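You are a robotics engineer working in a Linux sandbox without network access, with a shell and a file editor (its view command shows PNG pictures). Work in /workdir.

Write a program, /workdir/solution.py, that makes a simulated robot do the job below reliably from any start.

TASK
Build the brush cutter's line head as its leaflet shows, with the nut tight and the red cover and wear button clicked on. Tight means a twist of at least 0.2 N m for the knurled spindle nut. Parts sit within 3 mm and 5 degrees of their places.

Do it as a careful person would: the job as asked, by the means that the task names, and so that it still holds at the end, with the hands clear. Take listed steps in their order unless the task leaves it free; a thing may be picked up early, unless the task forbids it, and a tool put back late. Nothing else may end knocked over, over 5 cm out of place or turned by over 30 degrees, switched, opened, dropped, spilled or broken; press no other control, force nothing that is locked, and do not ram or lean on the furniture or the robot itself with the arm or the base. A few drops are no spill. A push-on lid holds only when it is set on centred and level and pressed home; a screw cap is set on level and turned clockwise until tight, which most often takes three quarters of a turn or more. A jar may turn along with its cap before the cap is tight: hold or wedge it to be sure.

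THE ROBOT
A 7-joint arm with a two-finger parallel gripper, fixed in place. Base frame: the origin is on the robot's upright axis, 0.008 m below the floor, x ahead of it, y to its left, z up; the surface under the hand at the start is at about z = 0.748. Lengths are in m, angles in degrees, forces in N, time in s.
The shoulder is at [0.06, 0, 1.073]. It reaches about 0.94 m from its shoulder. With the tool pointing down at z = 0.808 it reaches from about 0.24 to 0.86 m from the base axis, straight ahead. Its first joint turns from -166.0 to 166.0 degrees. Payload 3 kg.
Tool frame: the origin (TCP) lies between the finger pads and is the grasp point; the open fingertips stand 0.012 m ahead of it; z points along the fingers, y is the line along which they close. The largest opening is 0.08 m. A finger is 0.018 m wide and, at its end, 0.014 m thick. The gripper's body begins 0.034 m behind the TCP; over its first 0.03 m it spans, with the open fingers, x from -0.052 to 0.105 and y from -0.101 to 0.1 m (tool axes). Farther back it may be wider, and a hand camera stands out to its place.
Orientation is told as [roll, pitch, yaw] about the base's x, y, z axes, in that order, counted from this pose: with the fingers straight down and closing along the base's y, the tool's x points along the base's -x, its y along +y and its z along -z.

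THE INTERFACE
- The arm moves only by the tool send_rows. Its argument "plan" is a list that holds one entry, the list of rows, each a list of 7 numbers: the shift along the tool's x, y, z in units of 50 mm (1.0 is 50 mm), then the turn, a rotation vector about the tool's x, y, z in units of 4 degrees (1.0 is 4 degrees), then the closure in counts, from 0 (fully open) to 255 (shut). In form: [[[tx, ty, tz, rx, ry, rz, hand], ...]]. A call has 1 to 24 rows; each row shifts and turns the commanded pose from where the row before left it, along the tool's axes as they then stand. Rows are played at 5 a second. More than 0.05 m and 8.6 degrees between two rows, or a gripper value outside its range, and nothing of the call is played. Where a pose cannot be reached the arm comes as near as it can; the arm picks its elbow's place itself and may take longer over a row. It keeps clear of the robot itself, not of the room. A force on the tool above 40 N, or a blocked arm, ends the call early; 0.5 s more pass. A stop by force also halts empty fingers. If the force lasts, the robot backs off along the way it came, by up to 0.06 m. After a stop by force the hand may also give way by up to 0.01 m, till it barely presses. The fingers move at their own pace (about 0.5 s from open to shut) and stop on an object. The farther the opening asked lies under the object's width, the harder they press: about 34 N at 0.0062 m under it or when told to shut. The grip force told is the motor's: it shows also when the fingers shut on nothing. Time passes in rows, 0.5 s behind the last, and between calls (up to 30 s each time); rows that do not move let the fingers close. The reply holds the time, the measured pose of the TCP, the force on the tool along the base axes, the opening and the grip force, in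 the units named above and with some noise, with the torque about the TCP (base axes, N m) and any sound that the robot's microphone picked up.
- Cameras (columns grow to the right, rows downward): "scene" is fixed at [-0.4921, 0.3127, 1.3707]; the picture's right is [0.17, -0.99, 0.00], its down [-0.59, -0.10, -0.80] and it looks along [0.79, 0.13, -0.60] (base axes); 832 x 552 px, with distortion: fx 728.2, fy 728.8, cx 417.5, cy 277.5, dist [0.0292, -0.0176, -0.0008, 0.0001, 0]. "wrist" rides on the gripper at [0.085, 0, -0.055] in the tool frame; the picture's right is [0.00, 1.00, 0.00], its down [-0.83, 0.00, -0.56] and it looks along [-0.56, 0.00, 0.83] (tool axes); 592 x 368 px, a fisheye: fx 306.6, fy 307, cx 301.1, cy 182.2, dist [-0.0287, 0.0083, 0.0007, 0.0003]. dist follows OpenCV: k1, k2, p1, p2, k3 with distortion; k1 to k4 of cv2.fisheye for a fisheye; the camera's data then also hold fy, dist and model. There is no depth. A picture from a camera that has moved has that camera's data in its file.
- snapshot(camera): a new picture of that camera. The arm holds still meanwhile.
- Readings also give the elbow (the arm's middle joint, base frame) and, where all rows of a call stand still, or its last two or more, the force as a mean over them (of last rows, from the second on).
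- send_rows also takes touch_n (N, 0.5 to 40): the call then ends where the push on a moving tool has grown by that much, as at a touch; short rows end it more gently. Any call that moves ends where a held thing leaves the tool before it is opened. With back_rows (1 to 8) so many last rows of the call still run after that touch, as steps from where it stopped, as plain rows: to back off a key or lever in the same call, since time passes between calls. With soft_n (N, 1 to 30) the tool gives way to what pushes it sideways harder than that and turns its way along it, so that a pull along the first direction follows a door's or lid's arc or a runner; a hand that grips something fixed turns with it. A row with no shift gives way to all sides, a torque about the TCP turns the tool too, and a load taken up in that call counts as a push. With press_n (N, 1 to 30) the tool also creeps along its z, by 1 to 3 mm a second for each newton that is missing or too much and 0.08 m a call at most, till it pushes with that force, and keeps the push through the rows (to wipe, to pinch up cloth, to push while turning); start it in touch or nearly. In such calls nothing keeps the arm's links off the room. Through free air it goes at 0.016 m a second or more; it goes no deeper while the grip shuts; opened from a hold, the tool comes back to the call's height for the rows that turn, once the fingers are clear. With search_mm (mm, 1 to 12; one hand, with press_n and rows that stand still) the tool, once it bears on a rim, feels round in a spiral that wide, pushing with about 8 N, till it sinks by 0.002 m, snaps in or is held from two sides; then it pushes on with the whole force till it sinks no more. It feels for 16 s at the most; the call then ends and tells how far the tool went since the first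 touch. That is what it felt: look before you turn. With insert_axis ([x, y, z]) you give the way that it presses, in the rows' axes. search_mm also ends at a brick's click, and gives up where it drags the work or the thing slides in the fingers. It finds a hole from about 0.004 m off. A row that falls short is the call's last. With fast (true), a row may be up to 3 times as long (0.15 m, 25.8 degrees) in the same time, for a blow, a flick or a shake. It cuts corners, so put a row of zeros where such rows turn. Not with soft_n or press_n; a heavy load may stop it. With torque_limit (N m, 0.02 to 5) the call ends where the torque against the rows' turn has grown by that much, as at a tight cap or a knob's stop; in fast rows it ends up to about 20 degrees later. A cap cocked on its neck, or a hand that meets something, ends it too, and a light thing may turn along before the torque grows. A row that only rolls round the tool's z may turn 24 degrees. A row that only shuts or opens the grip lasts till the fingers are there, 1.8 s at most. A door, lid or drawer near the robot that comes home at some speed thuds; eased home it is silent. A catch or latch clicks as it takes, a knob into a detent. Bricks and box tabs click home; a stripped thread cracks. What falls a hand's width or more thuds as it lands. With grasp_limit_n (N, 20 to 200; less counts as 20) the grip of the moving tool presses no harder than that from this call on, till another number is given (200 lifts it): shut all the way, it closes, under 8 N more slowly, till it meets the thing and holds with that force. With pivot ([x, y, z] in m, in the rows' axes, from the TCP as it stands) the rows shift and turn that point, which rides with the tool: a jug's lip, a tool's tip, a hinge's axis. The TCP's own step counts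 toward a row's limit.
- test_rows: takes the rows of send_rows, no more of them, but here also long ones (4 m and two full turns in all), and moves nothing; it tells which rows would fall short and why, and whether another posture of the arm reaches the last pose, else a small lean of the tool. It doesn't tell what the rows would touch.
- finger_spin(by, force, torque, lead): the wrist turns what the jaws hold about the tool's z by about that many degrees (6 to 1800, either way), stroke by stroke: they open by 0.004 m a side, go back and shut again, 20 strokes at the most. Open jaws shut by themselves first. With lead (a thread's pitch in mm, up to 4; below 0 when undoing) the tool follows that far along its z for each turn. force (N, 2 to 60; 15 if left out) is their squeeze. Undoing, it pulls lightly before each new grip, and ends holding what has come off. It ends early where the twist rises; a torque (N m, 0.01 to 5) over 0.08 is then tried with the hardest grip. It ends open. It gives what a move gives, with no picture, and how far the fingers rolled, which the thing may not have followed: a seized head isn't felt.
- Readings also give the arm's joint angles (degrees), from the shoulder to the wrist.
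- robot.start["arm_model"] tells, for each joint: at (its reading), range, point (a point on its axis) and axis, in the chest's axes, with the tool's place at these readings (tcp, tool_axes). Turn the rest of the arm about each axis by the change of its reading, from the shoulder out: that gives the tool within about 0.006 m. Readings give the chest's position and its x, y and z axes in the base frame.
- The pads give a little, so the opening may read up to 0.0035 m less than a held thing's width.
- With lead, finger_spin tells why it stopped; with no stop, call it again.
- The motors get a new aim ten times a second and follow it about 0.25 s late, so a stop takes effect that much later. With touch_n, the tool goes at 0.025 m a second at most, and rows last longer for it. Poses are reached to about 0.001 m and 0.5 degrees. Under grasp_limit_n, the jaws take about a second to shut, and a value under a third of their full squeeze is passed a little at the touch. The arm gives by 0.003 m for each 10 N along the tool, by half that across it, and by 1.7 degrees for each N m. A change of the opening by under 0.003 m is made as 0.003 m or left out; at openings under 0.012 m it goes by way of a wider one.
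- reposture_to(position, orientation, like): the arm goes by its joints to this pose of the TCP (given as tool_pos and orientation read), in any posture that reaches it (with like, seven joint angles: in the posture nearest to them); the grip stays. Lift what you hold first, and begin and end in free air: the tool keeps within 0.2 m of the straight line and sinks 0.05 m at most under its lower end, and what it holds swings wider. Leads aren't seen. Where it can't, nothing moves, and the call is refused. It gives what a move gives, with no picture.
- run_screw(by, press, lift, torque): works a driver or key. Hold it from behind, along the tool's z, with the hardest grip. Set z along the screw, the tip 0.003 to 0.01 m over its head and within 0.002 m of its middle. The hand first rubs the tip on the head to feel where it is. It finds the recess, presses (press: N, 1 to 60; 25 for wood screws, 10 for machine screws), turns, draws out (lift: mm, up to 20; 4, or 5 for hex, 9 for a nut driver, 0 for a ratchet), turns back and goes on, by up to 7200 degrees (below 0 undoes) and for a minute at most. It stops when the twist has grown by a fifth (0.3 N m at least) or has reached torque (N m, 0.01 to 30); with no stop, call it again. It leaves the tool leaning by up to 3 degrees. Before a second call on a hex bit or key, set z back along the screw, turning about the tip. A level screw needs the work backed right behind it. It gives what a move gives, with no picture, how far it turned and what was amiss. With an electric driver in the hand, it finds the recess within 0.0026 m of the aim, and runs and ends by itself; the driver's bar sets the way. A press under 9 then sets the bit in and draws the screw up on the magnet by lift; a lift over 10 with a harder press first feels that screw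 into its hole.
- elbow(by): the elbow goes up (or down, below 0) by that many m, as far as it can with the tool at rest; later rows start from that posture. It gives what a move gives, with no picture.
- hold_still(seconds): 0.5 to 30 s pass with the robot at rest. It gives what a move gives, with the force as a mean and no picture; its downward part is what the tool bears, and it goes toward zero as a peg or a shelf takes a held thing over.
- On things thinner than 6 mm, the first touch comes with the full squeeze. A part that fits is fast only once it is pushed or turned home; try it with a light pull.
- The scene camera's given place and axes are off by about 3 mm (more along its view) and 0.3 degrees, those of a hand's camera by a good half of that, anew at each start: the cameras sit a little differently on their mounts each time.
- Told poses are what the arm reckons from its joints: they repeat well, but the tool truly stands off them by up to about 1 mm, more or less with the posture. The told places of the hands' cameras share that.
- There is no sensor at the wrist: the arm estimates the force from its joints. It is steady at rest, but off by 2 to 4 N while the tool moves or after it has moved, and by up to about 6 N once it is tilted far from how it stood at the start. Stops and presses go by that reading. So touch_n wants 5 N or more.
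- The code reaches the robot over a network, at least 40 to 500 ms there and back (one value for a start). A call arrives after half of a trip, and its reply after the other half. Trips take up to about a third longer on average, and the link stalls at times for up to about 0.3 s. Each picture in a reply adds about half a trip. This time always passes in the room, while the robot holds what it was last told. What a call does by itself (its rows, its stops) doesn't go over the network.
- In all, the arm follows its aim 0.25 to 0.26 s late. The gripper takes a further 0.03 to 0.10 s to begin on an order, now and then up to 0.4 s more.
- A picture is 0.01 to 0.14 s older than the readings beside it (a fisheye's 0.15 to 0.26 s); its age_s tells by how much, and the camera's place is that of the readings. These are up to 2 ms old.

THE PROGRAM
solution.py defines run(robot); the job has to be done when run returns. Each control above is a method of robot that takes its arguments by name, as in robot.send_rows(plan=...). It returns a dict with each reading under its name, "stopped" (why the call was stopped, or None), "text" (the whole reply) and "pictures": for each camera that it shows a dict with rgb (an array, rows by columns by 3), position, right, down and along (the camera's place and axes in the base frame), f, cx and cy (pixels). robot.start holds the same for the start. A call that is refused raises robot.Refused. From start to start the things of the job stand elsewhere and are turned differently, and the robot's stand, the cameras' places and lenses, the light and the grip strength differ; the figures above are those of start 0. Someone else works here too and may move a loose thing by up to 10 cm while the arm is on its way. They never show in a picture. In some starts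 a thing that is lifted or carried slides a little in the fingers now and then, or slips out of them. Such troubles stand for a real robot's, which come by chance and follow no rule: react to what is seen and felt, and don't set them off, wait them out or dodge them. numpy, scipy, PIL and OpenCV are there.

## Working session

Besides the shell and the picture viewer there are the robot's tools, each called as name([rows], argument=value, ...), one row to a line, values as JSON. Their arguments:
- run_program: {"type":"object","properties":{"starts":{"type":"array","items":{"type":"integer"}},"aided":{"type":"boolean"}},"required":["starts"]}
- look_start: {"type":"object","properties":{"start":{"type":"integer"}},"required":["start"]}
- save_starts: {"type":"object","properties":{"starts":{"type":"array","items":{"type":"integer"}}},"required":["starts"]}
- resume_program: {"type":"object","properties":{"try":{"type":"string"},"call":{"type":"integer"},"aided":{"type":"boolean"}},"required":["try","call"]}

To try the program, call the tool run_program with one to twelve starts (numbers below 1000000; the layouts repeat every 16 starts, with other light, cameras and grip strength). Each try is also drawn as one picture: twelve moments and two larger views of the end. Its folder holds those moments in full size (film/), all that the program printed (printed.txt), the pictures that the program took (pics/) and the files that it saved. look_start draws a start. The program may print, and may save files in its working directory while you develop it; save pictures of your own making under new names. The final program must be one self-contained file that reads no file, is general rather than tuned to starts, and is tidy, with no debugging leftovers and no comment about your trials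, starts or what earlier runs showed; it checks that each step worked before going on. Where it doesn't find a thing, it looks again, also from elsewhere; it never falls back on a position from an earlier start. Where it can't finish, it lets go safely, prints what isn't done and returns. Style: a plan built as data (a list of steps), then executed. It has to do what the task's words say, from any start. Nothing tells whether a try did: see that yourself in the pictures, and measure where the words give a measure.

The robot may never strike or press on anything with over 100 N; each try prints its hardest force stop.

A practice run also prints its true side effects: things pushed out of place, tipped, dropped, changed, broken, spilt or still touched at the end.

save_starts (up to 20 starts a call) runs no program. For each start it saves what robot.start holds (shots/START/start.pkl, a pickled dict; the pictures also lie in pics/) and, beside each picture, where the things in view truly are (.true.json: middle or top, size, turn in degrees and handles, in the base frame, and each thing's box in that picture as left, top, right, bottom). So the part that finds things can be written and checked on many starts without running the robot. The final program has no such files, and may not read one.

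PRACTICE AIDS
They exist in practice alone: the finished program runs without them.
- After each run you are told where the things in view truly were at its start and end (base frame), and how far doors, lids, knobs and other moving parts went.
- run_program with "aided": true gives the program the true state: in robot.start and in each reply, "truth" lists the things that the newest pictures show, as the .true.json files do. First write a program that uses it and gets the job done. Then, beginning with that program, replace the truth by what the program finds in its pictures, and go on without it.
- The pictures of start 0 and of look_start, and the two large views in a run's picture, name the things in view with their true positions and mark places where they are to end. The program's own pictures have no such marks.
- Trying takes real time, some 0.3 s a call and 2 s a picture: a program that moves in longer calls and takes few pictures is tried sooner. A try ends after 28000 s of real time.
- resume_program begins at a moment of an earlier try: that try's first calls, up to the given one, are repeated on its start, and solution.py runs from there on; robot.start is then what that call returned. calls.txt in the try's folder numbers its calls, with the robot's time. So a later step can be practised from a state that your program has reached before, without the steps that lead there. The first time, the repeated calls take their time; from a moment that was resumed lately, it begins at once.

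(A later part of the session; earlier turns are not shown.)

View /workdir/runs/042_start20004/film.png

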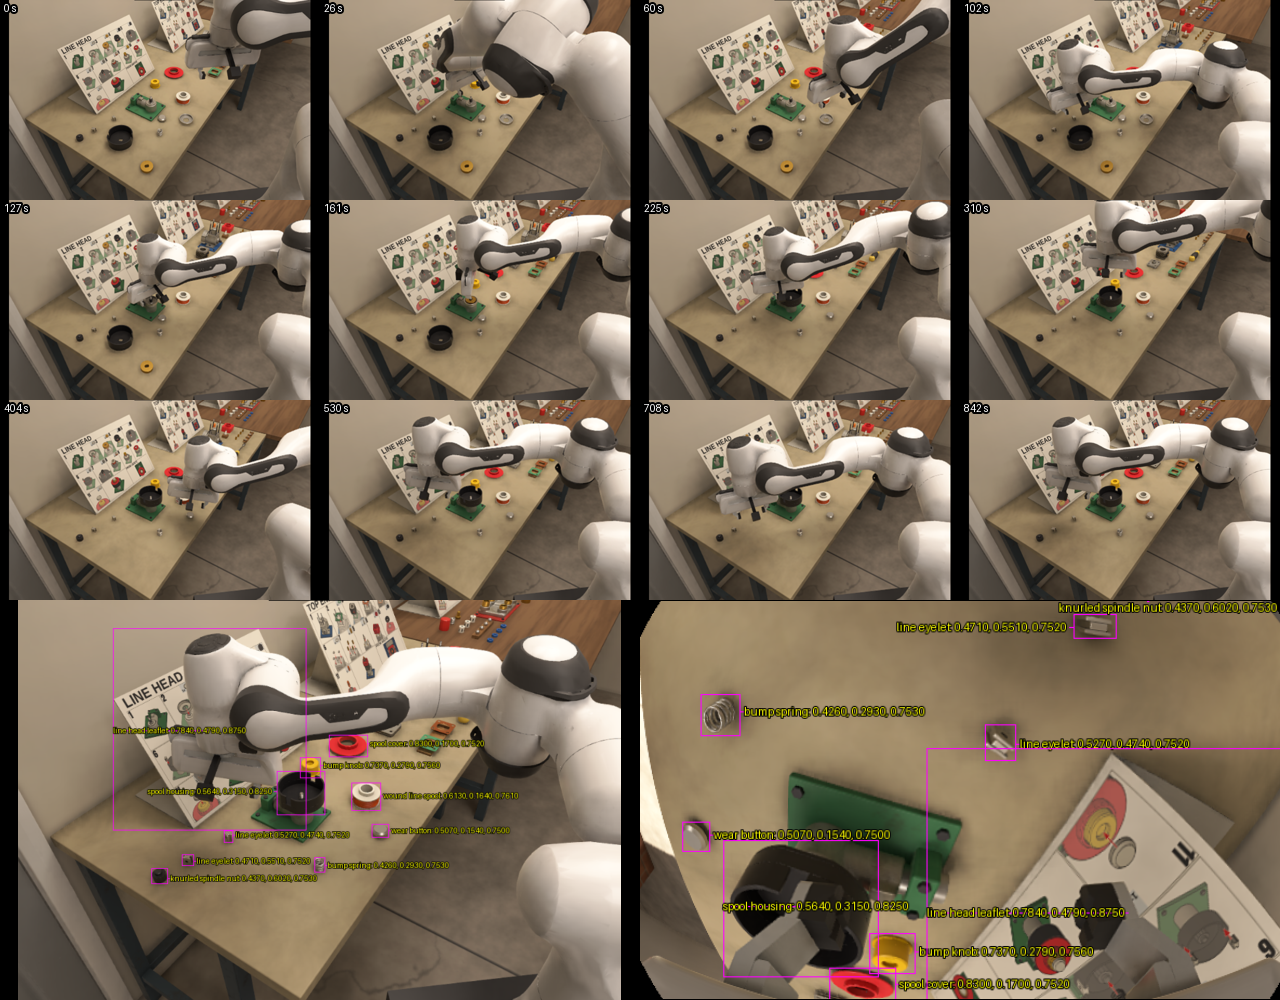

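View /workdir/runs/042_start385609/film.png

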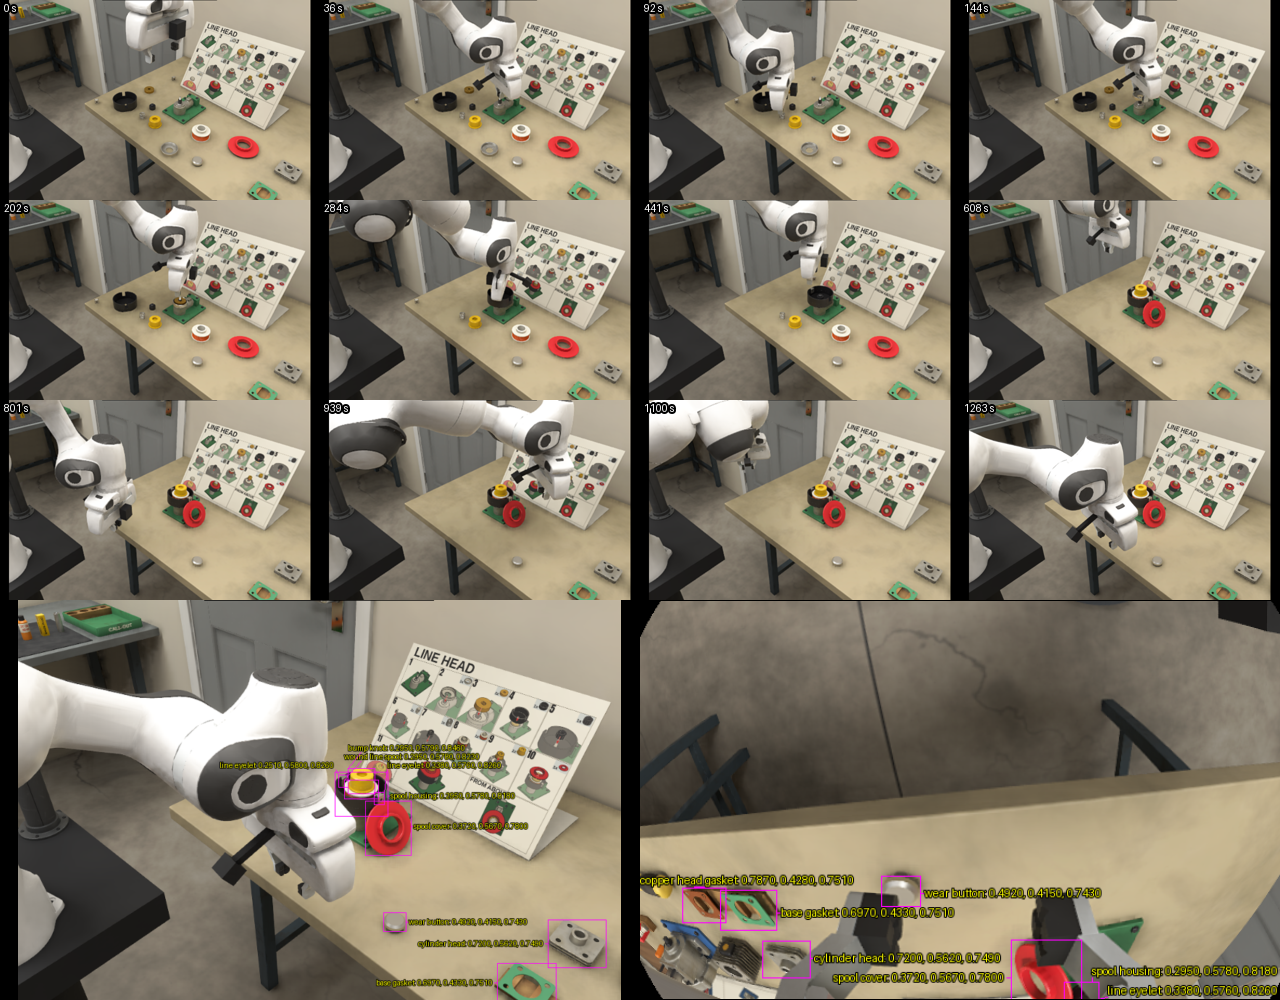

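```bash
cd /workdir; ls; cmp solution.py dev/final_v1.py && echo same; wc -l src/*.py; cat src/40_arm.py
```

```text
__pycache__
build.sh
dev
lg.sh
mk.sh
pics
runs
shots
solution.py
src
start0
same
   90 src/00_head.py
  129 src/10_shapes.py
   83 src/15_dims.py
  195 src/20_vision.py
  133 src/30_find.py
  183 src/40_arm.py
   90 src/50_room.py
  180 src/60_job.py
  322 src/70_hand.py
  261 src/80_fit.py
 1666 total
# ---------------------------------------------------------------- the arm

FINGERS_DOWN = np.diag([-1.0, 1.0, -1.0])
FINGERTIP = 12.0
WIDEST = 80.0
CAMERA_AT = np.array([85.0, 0.0, -55.0])
CAMERA_ALONG = np.array([-0.56, 0.0, 0.828])
GIVE_PER_NEWTON = 0.33


def tool_axes(yaw, lean=0.0):
    """Fingers down with the camera facing along yaw; a lean swings the fingers that way too."""
    return turn(UP * yaw) @ turn((0, -lean, 0)) @ FINGERS_DOWN


def swing_and_yaw(axes):
    """Splits the tool's axes into a yaw and the level rotation vector that then leans it."""
    normal = np.cross(-UP, axes[:, 2])
    swing = unit(normal) * np.degrees(np.arctan2(length(normal), -axes[2, 2]))
    return swing, Pose(R=turn(-swing) @ axes @ FINGERS_DOWN).yaw


def fingers(gap):
    """The two fingers in the tool's frame."""
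    return Shape([prism for side in (-1, 1) for prism in (
        Prism(-8, FINGERTIP + 0.5, hx=10, hy=8, y=side * (gap / 2 + 7.5)),
        Prism(-20, -8, hx=10, hy=10, y=side * (gap / 2 + 13)),
        Prism(-40, -20, hx=12, hy=16, y=side * (gap / 2 + 15)))], spacing=20)


def lattice(xs, ys, zs):
    return np.stack(np.meshgrid(xs, ys, zs), axis=-1).reshape(-1, 3)


HAND_BODY = np.vstack(
    [lattice(xs, np.linspace(-102, 102, 30), z) for xs, z in (((-16, -5, 5, 16), -35), ((-19, 19), (-50, -70, -95)))]
    + [lattice(x, (-16, -8, 0, 8, 16), z) for x, z in (((-30, -41), -46), (-52, (-46, -59, -72, -85)))]
    + [lattice(x, (-13, -4, 4, 13), z) for x, z in ((55, -78), (74, -69), (82, -61), (91, -53), (98, -62), (106, -73))]
    + [lattice((-25, 25), (-104, 104), -140)]
    + [(r * np.cos(a), r * np.sin(a), z) for r, z in ((47, -110), (55, -165), (70, -230)) for a in np.radians(range(0, 360, 15))])

WRIST_JOINT = np.vstack([lattice(x + 68 * np.cos(a), np.arange(-60, 136, 13), z + 68 * np.sin(a))
                         for x, z in ((0, 0), (-70, 15)) for a in np.radians(range(-180, 61, 12))])


def hand_points(gap):
    """Points on the outside of fingers, gripper, camera and wrist, in the tool's frame."""
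    profile = ((0, 12), (5, 12), (10, 12), (14, 12), (15, 4), (16, -5), (18, -12), (21, -18), (24, -24), (27, -30))
    return np.vstack([HAND_BODY] + [lattice((-9, -3, 3, 9), (gap / 2 + y, -gap / 2 - y), z) for y, z in profile])


class Arm:
    """Moves the tool between poses, and keeps track of both the commanded pose (aim) and the measured one."""

    def __init__(self, robot):
        self.robot = robot
        model = robot.start["arm_model"]
        joints, tcp, last_axis = 1000 * np.array(model["point"]), 1000 * np.array(model["tcp"]), np.array(model["axis"][6])
        self.shoulder = 1000 * np.array(robot.start["chest position"]) + joints[1]
        self.stretch = length(joints[3] - joints[1]) + length(joints[5] - joints[3])
        self.tool_length = float((tcp - joints[5]) @ last_axis)
        self.wrist_offset = length(np.cross(tcp - joints[5], last_axis))
        self.twist_range = (15 - model["range"][6][1], -15 - model["range"][6][0])
        self.clicked = False
        self.read(robot.start)
        self.aim, self.opening = self.pose, WIDEST

    def read(self, reply):
        self.reply = reply
        axes = Rotation.from_euler("xyz", reply["orientation"], degrees=True).as_matrix() @ FINGERS_DOWN
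        self.pose = Pose(1000 * np.array(reply["tool_pos"]), axes)
        self.gap = 1000 * reply["finger_gap"]
        self.force = np.array(reply.get("mean force", reply["force"]))
        self.clicked |= any("heard" in line and ("click" in line or "snap" in line) for line in reply["text"].splitlines())

    def outward(self, point):
        return heading(point - self.shoulder)

    def twist(self, pose):
        """The tool's yaw against the outward direction, which the last joint has to make up."""
        middle = np.mean(self.twist_range)
        return wrap(swing_and_yaw(pose.R)[1] - self.outward(pose.p) - middle) + middle

    def wrist(self, pose):
        """The joint at the forearm's end, which stands off the tool's axis toward the shoulder and turns about its own y."""
        along = pose.R[:, 2]
        back = pose.p - self.tool_length * along
        axis = unit(np.cross(along, self.shoulder - back))
        forward = unit(np.cross(axis, UP))
        return Pose(back + self.wrist_offset * np.cross(axis, along), np.c_[forward, axis, np.cross(forward, axis)])

    def wrist_points(self, pose):
        """Points round that joint. It may sink as the elbow follows a sideways lean; at full stretch it has no such play."""
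        wrist = self.wrist(pose)
        return wrist.apply(WRIST_JOINT) - UP * min(0.5 * wrist.tilt, 4 * max(self.spare_reach(pose), 0) - 23)

    def outline(self, poses, carried):
        """Points on what the tool carries and on the forearm's end, with the tool in each of the poses."""
        return np.vstack([pose.apply(carried) for pose in poses] + [self.wrist_points(pose) for pose in poses if pose.tilt < 175])

    def spare_reach(self, pose):
        return self.stretch - length(self.wrist(pose).p - self.shoulder)

    def strain(self, pose):
        """By how many degrees the tool leans outward farther than the wrist bends without the elbow's help."""
        out = (pose.p - self.shoulder)[:2]
        return max(np.degrees(np.arcsin(pose.R[:2, 2] @ out / length(out))) - (length(out) - 270) / 8, 0)

    def reaches(self, pose, strain=0.0):
        return (self.spare_reach(pose) > 0.5 and self.strain(pose) <= strain
                and self.twist_range[0] <= self.twist(pose) <= self.twist_range[1])

    def between(self, start, end, step):
        """Poses on the straight way from start to end, each within a row of the one before."""
        (swing0, yaw0), (swing1, _) = swing_and_yaw(start.R), swing_and_yaw(end.R)
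        yaw_by = self.twist(end) - self.twist(start) + wrap(self.outward(end.p) - self.outward(start.p))
        count = int(np.ceil(max(length(end.p - start.p) / step, np.hypot(yaw_by, length(swing1 - swing0)) / 7.5, 1)))
        return [Pose(start.p + t * (end.p - start.p), turn(swing0 + t * (swing1 - swing0)) @ tool_axes(yaw0 + t * yaw_by))
                for t in np.arange(1, count + 1) / count]

    def rows(self, poses):
        steps = [a.inverse() @ b for a, b in zip([self.aim, *poses], poses)]
        closure = round(255 * (1 - self.opening / WIDEST))
        return [[*(step.p / 50).tolist(), *(turn_of(step.R) / 4).tolist(), closure] for step in steps]

    def way(self, stations, step):
        return [pose for a, b in zip([self.aim, *stations], stations) for pose in self.between(a, b, step)]

    def can_follow(self, *stations):
        """Asks the robot whether its joints allow the way through these poses."""
        poses = self.way(stations, 60)
        return "fall short" not in self.robot.test_rows(plan=[self.rows(poses[::-1 - len(poses) // 24][::-1])])["text"]

    def play(self, poses, **options):
        """Sends the poses as rows. Returns why the robot stopped early, or None."""
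        for first in range(0, len(poses), 24):
            batch = poses[first:first + 24]
            self.read(self.robot.send_rows(plan=[self.rows(batch)], **options))
            self.aim, stopped = batch[-1], self.reply["stopped"]
            if stopped or "press_n" in options:
                self.recover_aim()
            if stopped and "left the tool" in stopped:
                raise Trouble("it slipped out of the fingers")
            if stopped:
                return stopped
        return None

    def recover_aim(self):
        """Works out the commanded pose after a call that changed it by itself."""
        if "now the measured one" in self.reply["text"]:
            self.aim = self.pose
            return
        near = length((self.aim.p - self.pose.p)[:2]) < 1.2
        level = self.pose.p[2] - GIVE_PER_NEWTON * max(self.force[2] - 2, 0)
        aligned = length(turn_of(self.aim.R.T @ self.pose.R)) < 2
        self.aim = Pose([*(self.aim if near else self.pose).p[:2], level], (self.aim if aligned else self.pose).R)

    def move(self, *stations, step=45.0):
        """Moves through free air by way of the given poses. Returns whether it got there."""
        poses = self.way(stations, step)
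        stopped = self.play(poses + poses[-1:])
        miss = np.r_[self.pose.p - self.aim.p, turn_of(self.pose.R @ self.aim.R.T)]
        self.aim = self.aim.nudged(miss * (0.3 if length(miss) < 1.5 else 1))
        if stopped:
            raise Trouble("the arm met something on its way")
        return length(miss) < 3

    def feel(self, shift, force=6.0, step=1.5):
        """Moves straight until the tool meets something. Returns whether it did."""
        poses = self.between(self.aim, self.aim.shifted(shift), step)
        return bool(self.play(poses[:-24], touch_n=force) or self.play(poses[-24:], touch_n=force))

    def roll(self, angle, step=24.0):
        """Turns the tool about its own axis, clockwise as seen along the fingers."""
        count = int(np.ceil(abs(angle) / step))
        if self.play([self.aim @ Pose(R=turn(UP * angle * k / count)) for k in range(1, count + 1)]):
            raise Trouble("the hand was stopped as it turned")

    def open_to(self, opening):
        self.opening = float(np.clip(opening, 0, WIDEST))
        self.play([self.aim])
```

```bash
cd /workdir; cat src/60_job.py
```

```text
# ---------------------------------------------------------------- getting about and looking

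NOMINAL_LEVEL = 745.0
FARTHEST_REACH = 920.0
SURVEY_POINTS = ((-230, 130), (-230, -110), (0, -130), (220, -130), (220, 60), (0, 80))


class Scout:
    """The arm and its cameras at the bench."""

    def __init__(self, robot):
        self.robot, self.arm, self.bench = robot, Arm(robot), Bench()
        self.mount = np.zeros(6)
        self.load = NO_POINTS

    def snapshot(self, screens=()):
        picture = self.robot.snapshot(camera="wrist")["pictures"]["wrist"]
        return View(picture, self.mount, [(fingers(self.arm.gap), self.arm.pose), *screens])

    def room_along(self, poses, body, without=None):
        return self.bench.room(self.arm.outline(poses, body), without)

    def travel(self, target):
        """Goes up, across and down to the target, by the shortest of a few ways that keep clear of everything."""
        arm, bench, start = self.arm, self.bench, self.arm.aim
        body = np.vstack([hand_points(max(arm.gap, arm.opening)), self.load])
        wanted = min(15, self.room_along([start, target], body) - 1)
        backs = [np.zeros(3)] + [-distance * bench.head.R[:, 1] for distance in (80, 160)]
        ways = []
        for rise in (0, 30, 60, 100, 160, 240):
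            height = max(start.p[2], target.p[2]) + rise
            over = [pose.shifted(UP * (height - pose.p[2])) for pose in (start, target)]
            for back in backs:
                detour = [pose.shifted(back) for pose in over if bench.head.local(pose.p)[1] > 20 and back.any()]
                stations = [start] + [self.within_reach(pose) for pose in (over[0], *detour, over[1])] + [target]
                legs = [(a, b) for a, b in zip(stations, stations[1:]) if length(a.p - b.p) + length(a.R - b.R) > 1e-3]
                room = self.room_along([start] + [p for a, b in legs for p in arm.between(a, b, 12)], body)
                ways.append((max(wanted - room, 0), sum(length(a.p - b.p) for a, b in legs), [b for _, b in legs]))
            if min(way[0] for way in ways) == 0:
                break
        lack, _, stations = min(ways, key=lambda way: way[:2])
        if lack > 10:
            raise Trouble("there is no clear way for the hand")
        return arm.move(*stations, target, step=30 if len(self.load) else 45)

    def within_reach(self, pose):
        """The pose, drawn in toward the shoulder as far as it has to be."""
        inward = turn(UP * self.arm.outward(pose.p)) @ (-2, 0, 0)
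        for _ in range(150):
            if self.arm.spare_reach(pose) > 4:
                break
            pose = pose.shifted(inward)
        return pose

    def look_at(self, point, distance, yaw=0.0, screens=(), wanted=NO_POINTS):
        """A wrist picture of the point from about that distance, facing as nearly by yaw off outward as there is room for.

        If possible, the screens hide none of the wanted points.
        """
        arm = self.arm
        body, options = hand_points(max(arm.gap, arm.opening)), []
        for farther in (0, 40, 100):
            for lean in (0, 12, 24):
                for aside in range(-180, 180, 15):
                    axes = tool_axes(arm.outward(point) + yaw + aside, lean)
                    ideal = Pose(point - axes @ (CAMERA_AT + (distance + farther) * CAMERA_ALONG), axes)
                    pose = self.within_reach(ideal)
                    hidden = (~unscreened(wanted, pose.apply(CAMERA_AT), screens)).sum() if len(wanted) else 0
                    options.append((abs(aside) + 3 * lean + 2 * farther + 2 * length(pose.p - ideal.p) + 25 * hidden, pose))
        for _, pose in sorted(options, key=lambda option: option[0]):
            if arm.reaches(pose) and self.room_along([pose], body) > 15:
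                self.travel(pose)
                return self.snapshot(screens)
        raise Trouble("there is no room to take a look")

    def sight_gear_head(self):
        """Finds the gear head and the leaflet roughly, from afar."""
        for view in self.distant_views():
            score, head = find_gear_head(view, NOMINAL_LEVEL)
            if score > 0.35:
                self.bench.head, self.bench.leaflet = head, find_leaflet([view], head)[1]
                return
        raise Trouble("the gear head is not in sight")

    def distant_views(self):
        """The scene camera's pictures, then the wrist camera's from along an arc at the starting height."""
        yield View(self.robot.start["pictures"]["scene"])
        yield self.snapshot()
        first = self.arm.outward(self.arm.pose.p)
        for yaw in np.clip(first + np.array([0, -35, -70, -35, 0, 35, 70]), -150, 150):
            place = self.arm.shoulder + turn(UP * yaw) @ (420, 0, 0)
            self.arm.move(Pose([*place[:2], self.arm.aim.p[2]], tool_axes(yaw)))
            yield self.snapshot()
            yield View(self.robot.snapshot(camera="scene")["pictures"]["scene"])

    def measure_gear_head(self):
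        """Looks at the spindle from four sides and touches its top; this also calibrates the wrist camera."""
        arm, bench = self.arm, self.bench
        view = self.look_at(bench.head.apply((0, 20, 30)), 260)
        guesses = [bench.head.nudged(np.r_[UP * dz, UP * yaw]) for dz in range(-24, 25, 4) for yaw in (-3, 0, 3)]
        head = refine(GEAR_HEAD, sweep(GEAR_HEAD, guesses, [view], grid(45, 2), 1.3)[1], [view], LEVEL)
        if match(GEAR_HEAD, head, [view]) < 0.35:
            raise Trouble("the gear head is not where it seemed to be")
        bench.leaflet, bench.head = bench.leaflet.shifted(head.p - bench.head.p), head
        views = [view] + [self.look_at(head.apply(UP * 60), 145, yaw) for yaw in (180, 90, -90, 0)]
        head, mount = calibrate(views, head, self.mount, 10, (14, 12, 10, 8, 6, 4, 3, 2, 2))
        outward = arm.outward(head.p)
        arm.opening = 0
        arm.move(Pose(head.apply(UP * (SPINDLE_TOP + FINGERTIP + 14)), tool_axes(outward)))
        if not arm.feel(-24 * UP, step=1):
            raise Trouble("the spindle's top was not felt")
        rise = arm.pose.p[2] - FINGERTIP - SPINDLE_TOP - head.p[2]
        head = head.shifted(rise * UP)
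        mount[:3] += rise * UP @ view.told.R
        arm.move(arm.aim.shifted(10 * UP))
        arm.open_to(WIDEST)
        for yaw in (-90, 0, 180, 90):
            arm.move(Pose(head.apply(UP * SPINDLE_TOP), tool_axes(outward + yaw)))
            views.append(self.snapshot())
        head, mount = calibrate(views, head, mount, FIXED, (6, 4, 3, 2, 2, 2))
        if min(match(GEAR_HEAD, head, [view]) for view in views) < 0.3:
            raise Trouble("the views of the gear head do not agree")
        bench.head, self.mount = head, mount

    def chart_bench(self):
        """Looks over the whole work area."""
        bench = self.bench
        views = [self.look_at(bench.head.apply((x, y, 0)), 290, screens=bench.screens()) for x, y in SURVEY_POINTS]
        return Chart(views, bench.head, *WORK_AREA)

    def chart_around(self, point):
        """Looks over the bench round a point, from three sides."""
        place = np.array([*point[:2], self.bench.level])
        views = [self.look_at(place, 270, yaw, self.bench.screens()) for yaw in (-70, 70, 0)]
        return Chart(views, Pose(place), (-170, -170), (170, 170))

    def survey(self):
        """Finds the parts on the bench, with a second round if one is missing, and whatever else stands there."""
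        bench = self.bench
        bench.forget_layout()
        for _ in range(2):
            chart = self.chart_bench()
            bench.leaflet = find_leaflet([View(view.picture, self.mount, view.screens[:2]) for view in chart.views], bench.head)[1]
            found = [self.identify(part, chart, [STANDING]) for part in PLAINEST_FIRST if part not in bench.fitted | bench.loose]
            if all(found):
                break
        bench.note_clutter(chart.crowded())

    def identify(self, part, chart, lies):
        """Picks the part out on the chart, with a closer look where there is doubt. Returns whether it is there."""
        bench, best = self.bench, (0.0, None)
        fits = [(score, pose) for score, pose in find_part(part, lies, chart, bench.known_distances)
                if bench.in_work_area(pose.p) and length((pose.p - self.arm.shoulder)[:2]) < FARTHEST_REACH]
        for score, pose in fits[:6]:
            if score < 0.55 or pose.tipped or part.shape is EYELET or part in bench.last_seen:
                score, pose = self.examine(part, part.shape.middle(pose))
            best = max(best, (part.margin(score, pose), pose), key=lambda fit: fit[0])
            if best[0] > 0.03:
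                break
        if best[1]:
            bench.note_part(part, best[1])
        return part in bench.loose

    def examine(self, part, point):
        """How the part, standing or tipped, would best fit what lies at the point, seen closely from two sides."""
        shape, place = part.shape, np.array([*point[:2], self.bench.level])
        views = [self.look_at(point, 130 + shape.radius, yaw, self.bench.screens(), place + 3 * UP + grid(10, 5)) for yaw in (-40, 40)]
        poses = [fit_resting(shape, lie, place, views, 10) for lie in (STANDING, *part.lies)]
        return max(((strict_match(shape, pose, views), pose) for pose in poses), key=lambda fit: fit[0])

    def locate(self, part):
        """The part's pose. If that is not known, it is sought round its last known place, then all over the bench."""
        bench, lies = self.bench, [STANDING, *part.lies]
        if part not in bench.loose and part in bench.last_seen:
            self.identify(part, self.chart_around(bench.last_seen[part]), lies)
        if part not in bench.loose and not self.identify(part, self.chart_bench(), lies):
            raise Trouble("it is nowhere to be seen")
        return bench.loose[part]
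```

```bash
cd /workdir; cat src/70_hand.py
```

```text
# ---------------------------------------------------------------- taking and carrying

HOVER = 55.0
CARRYING_HEIGHT = 44.0
MOST_STRAIN = 12.0
LEANS = (0, -12, 12, -22, 22, -30, 30, -38, 38, -48)
FARTHEST_LEANS = (33, -48)


@dataclass
class Grasp:
    """A tool pose in which the fingers, coming down with that opening, shut on something that wide.

    `askew` is the angle by which the pads miss being parallel to the faces that they meet. The middle between
    them stays `short` of the thing's and lies `aside` of it.
    """
    tool: Pose
    width: float
    lean: float = 0.0
    askew: float = 0.0
    short: float = 0.0
    aside: float = 0.0
    opening: float = WIDEST
    cost: float = np.inf

    def drawn_back(self, short):
        return replace(self, tool=self.tool.shifted(-short * unit(self.tool.R[:, 2] * (1, 1, 0))), short=short)

    def moved_aside(self, share):
        """The grasp off centre by that share of what the open fingers allow; one of them then pushes the thing to the other."""
        aside = share * ((WIDEST - self.width) / 2 - 1.5)
        return replace(self, tool=self.tool @ Pose((0, aside, 0)), aside=abs(aside))


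def grasps(part, pose, lean, rise=0.0, from_foot=None, yaw_step=10):
    """The ways to shut the fingers on the part as it lies, with the tool at that lean and that much higher than usual.

    A tipped part is taken at its middle, or else that far from its foot.
    """
    shape, a = part.shape, np.radians(abs(lean))
    over_tips = FINGERTIP * np.cos(a) + 9 * np.sin(a) + rise
    if not pose.tipped and shape is HOUSING:
        return [Grasp(pose @ Pose.upright((0, 0, 0), side + by) @ Pose((0, 47.2, part.tips + over_tips), tool_axes(yaw, lean)), part.width, lean)
                for side in (0, 180) for by in range(-45, 46, 15) for yaw in (0, 180)]
    if not pose.tipped:
        frame, corners = pose @ Pose(UP * (part.tips + over_tips)), shape is EYELET
    else:
        point = pose.apply((from_foot or shape.height / 2) * UP)
        point[2] = max(point[2] + 3, shape.lowest(pose) + 1.5 + over_tips)
        frame, corners = Pose.upright(point, heading(pose.R[:, 2])), pose.tilt < 165
    outline, options = frame.local(pose.apply(shape.rims)), []
    for yaw in range(0, 360, yaw_step):
        axes = tool_axes(yaw, lean)
        width = np.ptp(outline @ axes[:, 1]) if corners or pose.tipped else part.width
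        options.append(Grasp(frame @ Pose(R=axes), width, lean, corners * abs(wrap(yaw, 90))))
    return options


def leaning_grasps(part, pose, leans, rise, shares, yaw_step=10):
    return (grasp.moved_aside(share) for lean in leans for grasp in grasps(part, pose, lean, rise, yaw_step=yaw_step)
            for share in shares if grasp.width < WIDEST - 3)


def righted(part, pose, grasp):
    """The part's axes once the tool that holds it has swung over to lean the other way.

    An upturned button needs the widest swing, since it stays on its edge only if it is set down nearly plumb.
    """
    swing = 87 if is_upturned_button(part, pose) else np.ptp(FARTHEST_LEANS)
    return turn(grasp.tool.R[:, 1] * np.sign(grasp.lean) * swing) @ pose.R


def is_upturned_button(part, pose):
    return part.shape is BUTTON and pose.tilt > 165


def righting_grasps(part, pose):
    """Grasps from which one swing turns a tipped part a good deal toward upright."""
    return [grasp.drawn_back(4 * is_upturned_button(part, pose)) for lean in FARTHEST_LEANS for grasp in grasps(part, pose, lean, from_foot=17.5)
            if not grasp.askew and Pose(R=righted(part, pose, grasp)).tilt < max(pose.tilt - 60, 25)]


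def squared(pose, tool):
    """The pose of a standing part with flat sides once the pads have turned it parallel to themselves."""
    return Pose(pose.p, turn(UP * wrap(heading(tool.R[:, 1]) - pose.yaw, 90)) @ pose.R)


def settled(part, pose):
    """How a part comes to rest when it is let go in that pose."""
    shape, axes = part.shape, pose.R
    tilt = min((Pose(R=turn(lie)).tilt for lie in (STANDING, *part.lies)), key=lambda tilt: abs(tilt - pose.tilt))
    hinge = unit(np.cross(UP, axes[:, 2]))
    return shape.resting(np.array([*shape.middle(pose)[:2], shape.lowest(pose)]), turn(hinge * (tilt - pose.tilt)) @ axes)


def ranked(options):
    """The options that are possible at all, the cheapest first."""
    return sorted((option for option in options if np.isfinite(option.cost)), key=lambda option: option.cost)


def least_cost(options):
    return options[0].cost if options else np.inf


@dataclass
class Hold:
    """A part in the fingers, with its pose in the tool's frame and the offset at which the camera sees it there."""
    part: Part
    pose: Pose
    bias: np.ndarray


class Handler(Scout):
    """Picks parts up, keeps track of how they sit in the fingers, and puts them down."""

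    def __init__(self, robot):
        super().__init__(robot)
        self.hold = None
        self.failed_grasps = []

    def rated(self, grasp, without=None, plays=(16, 10, 6)):
        """The grasp with its best opening and its cost, which is infinite where the hand cannot come down to it."""
        arm, tool, options = self.arm, grasp.tool, [replace(grasp, cost=np.inf)]
        way = [tool, tool.shifted(20 * UP), self.within_reach(tool.shifted(HOVER * UP))]
        if all(arm.reaches(pose, MOST_STRAIN) for pose in way) and arm.wrist_points(tool)[:, 2].min() > self.bench.level + 10:
            failures = sum(length(tool.p - other.p) < 15 and length(tool.R - other.R) < 0.6 for other in self.failed_grasps)
            effort = abs(arm.twist(tool)) / 10 + 3 * arm.strain(tool) + abs(grasp.lean)
            risk = 2 * grasp.askew + 5 * grasp.short + 2 * grasp.aside + 60 * failures
            for play in plays:
                opening = min(grasp.width + 2 * grasp.aside + play, WIDEST)
                room = self.room_along(way, hand_points(opening), without)
                cost = effort + risk + 2 * max(0, 15 - room) + 8 * max(0, 5 - room) + 1.2 * (plays[0] - play)
                options.append(replace(grasp, opening=opening, cost=cost if room > 2 and failures < 2 else np.inf))
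                if room > 15 or room < -4:
                    break
        return min(options, key=lambda option: option.cost)

    def seatings(self, part, held, seat):
        """Tool poses, at hovering height over the seat, from which the part held that way can go down on it."""
        tools = [seat.shifted(HOVER * UP) @ Pose.upright((0, 0, 0), yaw) @ held.inverse() for yaw in range(0, 360, 180 if part.shape.keyed else 10)]
        return ranked(self.rated(Grasp(tool, part.width), part, plays=(6,)) for tool in tools)

    def useful_grasps(self, part, pose, seat):
        """Grasps with which a standing part can be fitted, or a tipped one can be turned toward upright."""
        if pose.tipped:
            return ranked(self.rated(grasp, part) for grasp in righting_grasps(part, pose))
        options = ranked(self.rated(grasp, part) for grasp in grasps(part, pose, 0) if abs(grasp.width - part.width) < 1 and pose.tilt < 3)
        for grasp in options if part.shape.keyed else ():
            grasp.cost += 2 * least_cost(self.seatings(part, grasp.tool.inverse() @ pose, seat))
        return ranked(options)

    def first_in_reach(self, options):
        return next((grasp for grasp in options[:12] if self.arm.can_follow(grasp.tool.shifted(20 * UP), grasp.tool)), None)

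    def any_grasp(self, part, pose):
        """The best grasp of the plainest kind that the hand can get to."""
        for shares in ((0,), (-1, -0.5, 0.5, 1)):
            for options in (leaning_grasps(part, pose, LEANS, 0, shares), leaning_grasps(part, pose, LEANS, 4, shares),
                            self.stretched_grasps(part, pose, shares)):
                grasp = self.first_in_reach(ranked(self.rated(grasp, part) for grasp in options))
                if grasp:
                    return grasp
        raise Trouble("the fingers cannot get at it")

    def stretched_grasps(self, part, pose, shares):
        """Grasps at the arm's full stretch, in which only the pads' front edges get at the part."""
        has_brim = part.shape in (SPOOL, COVER)
        rise = -0.5 if has_brim or pose.tipped else max(0.5 - part.tips, -3.5)
        for grasp in leaning_grasps(part, pose, range(-30, -44, -2), rise, shares, yaw_step=3):
            if -25 < self.arm.spare_reach(grasp.tool) < 25:
                options = map(grasp.drawn_back, np.arange(0, 10 + grasp.width / 5, 0.5))
                yield from islice((option for option in options if self.arm.reaches(option.tool)), 1)

    def fetch(self, part, seat):
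        """Takes the part as its fitting needs; if it cannot be taken so, it is first moved or stood up."""
        for _ in range(8):
            pose = self.locate(part)
            grasp = not pose.tipped and self.first_in_reach(self.useful_grasps(part, pose, seat))
            if not grasp:
                self.lay_ready(part, seat)
            elif self.take(part, grasp):
                return
        raise Trouble("it could not be taken the right way")

    def lay_ready(self, part, seat):
        """Moves the part to a free spot; a tipped one is turned toward upright on the way, if it can be."""
        pose = self.bench.loose[part]
        righting = pose.tipped and self.first_in_reach(self.useful_grasps(part, pose, seat))
        if self.take(part, righting or self.any_grasp(part, pose)):
            self.put_down(righted(part, pose, righting) if righting else settled(part, pose).R, seat)

    def take(self, part, grasp):
        """Shuts the fingers on the part. Returns False if a look shows that the grasp has to be planned anew."""
        arm, bench, shape = self.arm, self.bench, part.shape
        planned = bench.loose[part]
        arm.opening = grasp.opening
        self.failed_grasps.append(grasp.tool)
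        self.travel(self.within_reach(grasp.tool.shifted(HOVER * UP)))
        self.failed_grasps.pop()
        turns = range(-30, 31, 6) if planned.tipped else range(-90, 90, 6)
        score, pose = fit_near(shape, planned, [self.snapshot(bench.screens(part))], grid(8, 0.5), ON_BENCH, turns)
        bench.loose[part], bench.last_seen[part] = pose, planned.p
        if part.margin(score, pose) < 0:
            del bench.loose[part]
            return False
        if length(pose.p - planned.p) > 4 or length(turn_of(pose.R @ planned.R.T)) > 10:
            return False
        tool = pose @ planned.inverse() @ grasp.tool
        clear = pose.apply(shape.rims)[:, 2].max() + FINGERTIP + 8 - tool.p[2]
        self.failed_grasps.append(tool)
        if arm.move(tool.shifted(clear * UP)):
            arm.feel(-clear * UP, force=8, step=3)
        if length(arm.pose.p - tool.p) > 2.5:
            raise Trouble("the fingers did not get round it")
        arm.open_to(0)
        if abs(arm.gap - grasp.width) > (11 if pose.tipped or grasp.askew else 2.5) or arm.gap < 2:
            raise Trouble("the fingers did not get hold of it")
        del bench.loose[part]
        held = arm.pose.inverse() @ (squared(pose, arm.pose) if grasp.askew and not pose.tipped else pose)
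        if shape is not HOUSING:
            held.p[1] -= shape.middle(held)[1]
        self.hold, self.load = Hold(part, held, np.zeros(6)), held.apply(shape.rims[::4])
        score, self.hold.bias = self.slip_in(self.snapshot(bench.screens()))
        if shape is EYELET and not pose.tipped and part.margin(score, pose) < 0:
            self.let_go(grasp.opening, HOVER)
            return False
        self.failed_grasps.clear()
        return True

    def slip_in(self, view):
        """How well the picture shows the held part, and how far from where it should be, as a nudge in the tool's axes."""
        tool, held, shape = self.arm.pose, self.hold.pose, self.hold.part.shape
        pose = sweep(shape, [tool @ held], [view], stacked(grid(0.7, 0.35), np.arange(-12, 2, 0.3)), 1.0)[1]
        pose = refine(shape, pose, [view], (0.1, 1, 3, FIXED, 0.3, FIXED), tool.R)
        seen = tool.inverse() @ pose
        return match(shape, pose, [view]), np.r_[seen.p - held.p, turn_of(seen.R @ held.R.T)] - self.hold.bias

    def check_hold(self):
        """Looks whether the part has slid in the fingers, and allows for it."""
        slip = self.slip_in(self.snapshot())[1]
        if abs(slip[2]) > 1.2:
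            self.hold.pose = self.hold.pose.nudged(slip)

    def clearest_bend(self, start, end, radius):
        """The place by way of which a thing gets from start to end with the least beneath it."""
        bends = np.vstack([self.bench.inner_places(), (start + end) / 2])
        tracks = np.concatenate([np.linspace(start, bends, 25), np.linspace(bends, end, 25)])
        tracks[..., 2] = self.bench.level + 3
        room = self.bench.distances(tracks.reshape(-1, 3)).reshape(tracks.shape[:2]) - radius
        strides = np.linalg.norm(np.diff(tracks, axis=0), axis=2)
        return bends[(strides * (1 + 5 * np.clip(1 - room[1:] / 25, 0, 1.5))).sum(axis=0).argmin()]

    def carry(self, target):
        """Takes the held part to the target: low over the free bench at first, and up only near the gear head."""
        arm, bench, held, shape = self.arm, self.bench, self.hold.pose, self.hold.part.shape
        body = np.vstack([hand_points(arm.gap), self.load])
        first, last = (tool.shifted(UP * (bench.level + CARRYING_HEIGHT - shape.lowest(tool @ held))) for tool in (arm.aim, target))
        start, end = (shape.middle(tool @ held) for tool in (first, last))
        bend = last.shifted((self.clearest_bend(start, end, shape.radius) - end) * (1, 1, 0))
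        wanted = min(4, self.room_along([first], body) - 1)

        def is_clear(tool):
            off_spindle = length((shape.middle(tool @ held) - bench.head.p)[:2]) - shape.radius
            return arm.reaches(tool, MOST_STRAIN) and self.room_along([tool], body) > wanted and (off_spindle > 65 or length(end - bench.head.p) > 100)

        if first.p[2] > arm.aim.p[2] and wanted > 0:
            arm.move(self.within_reach(first), step=12)
            if arm.play(list(takewhile(is_clear, arm.way([bend, last], 22)))):
                raise Trouble("the arm met something on its way")
        self.travel(target)

    def free_spots(self, part):
        """Places in easy reach and away from the gear head where there is room to put the part down; the best first."""
        bench, spots = self.bench, self.bench.inner_places()
        spots = spots[np.linalg.norm(spots - bench.head.p, axis=1) > 165]
        room = bench.distances(spots + 3 * UP) - part.shape.radius
        reach = np.linalg.norm((spots - self.arm.shoulder)[:, :2], axis=1)
        cost = 3 * np.maximum(45 - room, 0) + np.maximum(np.abs(reach - 570) - 110, 0) + np.linalg.norm(spots - self.arm.pose.p, axis=1) / 20
        return [spots[i] for i in np.argsort(cost)[:60] if room[i] > 8]

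    def put_down(self, axes, seat=None):
        """Puts the held part on a free spot, tilted as the axes say; with a seat, so that it can be taken usefully."""
        arm, part = self.arm, self.hold.part
        shape, to_tool = part.shape, self.hold.pose.inverse()
        for spot in self.free_spots(part):
            poses = [shape.resting(spot, turn(UP * yaw) @ axes) for yaw in range(0, 360, 20)]
            options = ranked(self.rated(Grasp(pose @ to_tool, arm.gap)) for pose in poses)
            for option in options if seat and (shape is EYELET or axes[2, 2] < 0.8) else ():
                option.cost += least_cost(self.useful_grasps(part, settled(part, option.tool @ self.hold.pose), seat))
            release = self.first_in_reach(ranked(options))
            if release:
                break
        else:
            raise Trouble("there is no room to put it down")
        pose = release.tool @ self.hold.pose
        self.carry(release.tool.shifted(CARRYING_HEIGHT * UP))
        self.lower_to(release.tool)
        self.let_go(release.opening, 30)
        self.bench.loose[part] = settled(part, pose)

    def lower_to(self, tool):
        """Lowers the held part until it meets the bench, which it should with the tool in about that pose."""
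        arm = self.arm
        for force in (6, 8, 10):
            if not arm.feel(min(tool.p[2] + 14 - arm.aim.p[2], 0) * UP, force, step=4):
                arm.feel((tool.p[2] - 5 - arm.aim.p[2]) * UP, force - 1, step=1)
            if arm.pose.p[2] < tool.p[2] + 8:
                return
        self.failed_grasps.append(tool)
        raise Trouble("the hand is held up over the bench")

    def forget_hold(self):
        if self.hold:
            self.bench.last_seen[self.hold.part] = self.hold.part.shape.middle(self.arm.pose @ self.hold.pose)
        self.hold, self.load = None, NO_POINTS

    def let_go(self, opening, rise):
        self.forget_hold()
        self.arm.open_to(opening)
        self.arm.move(self.within_reach(self.arm.aim.shifted(rise * UP)), step=15)
```

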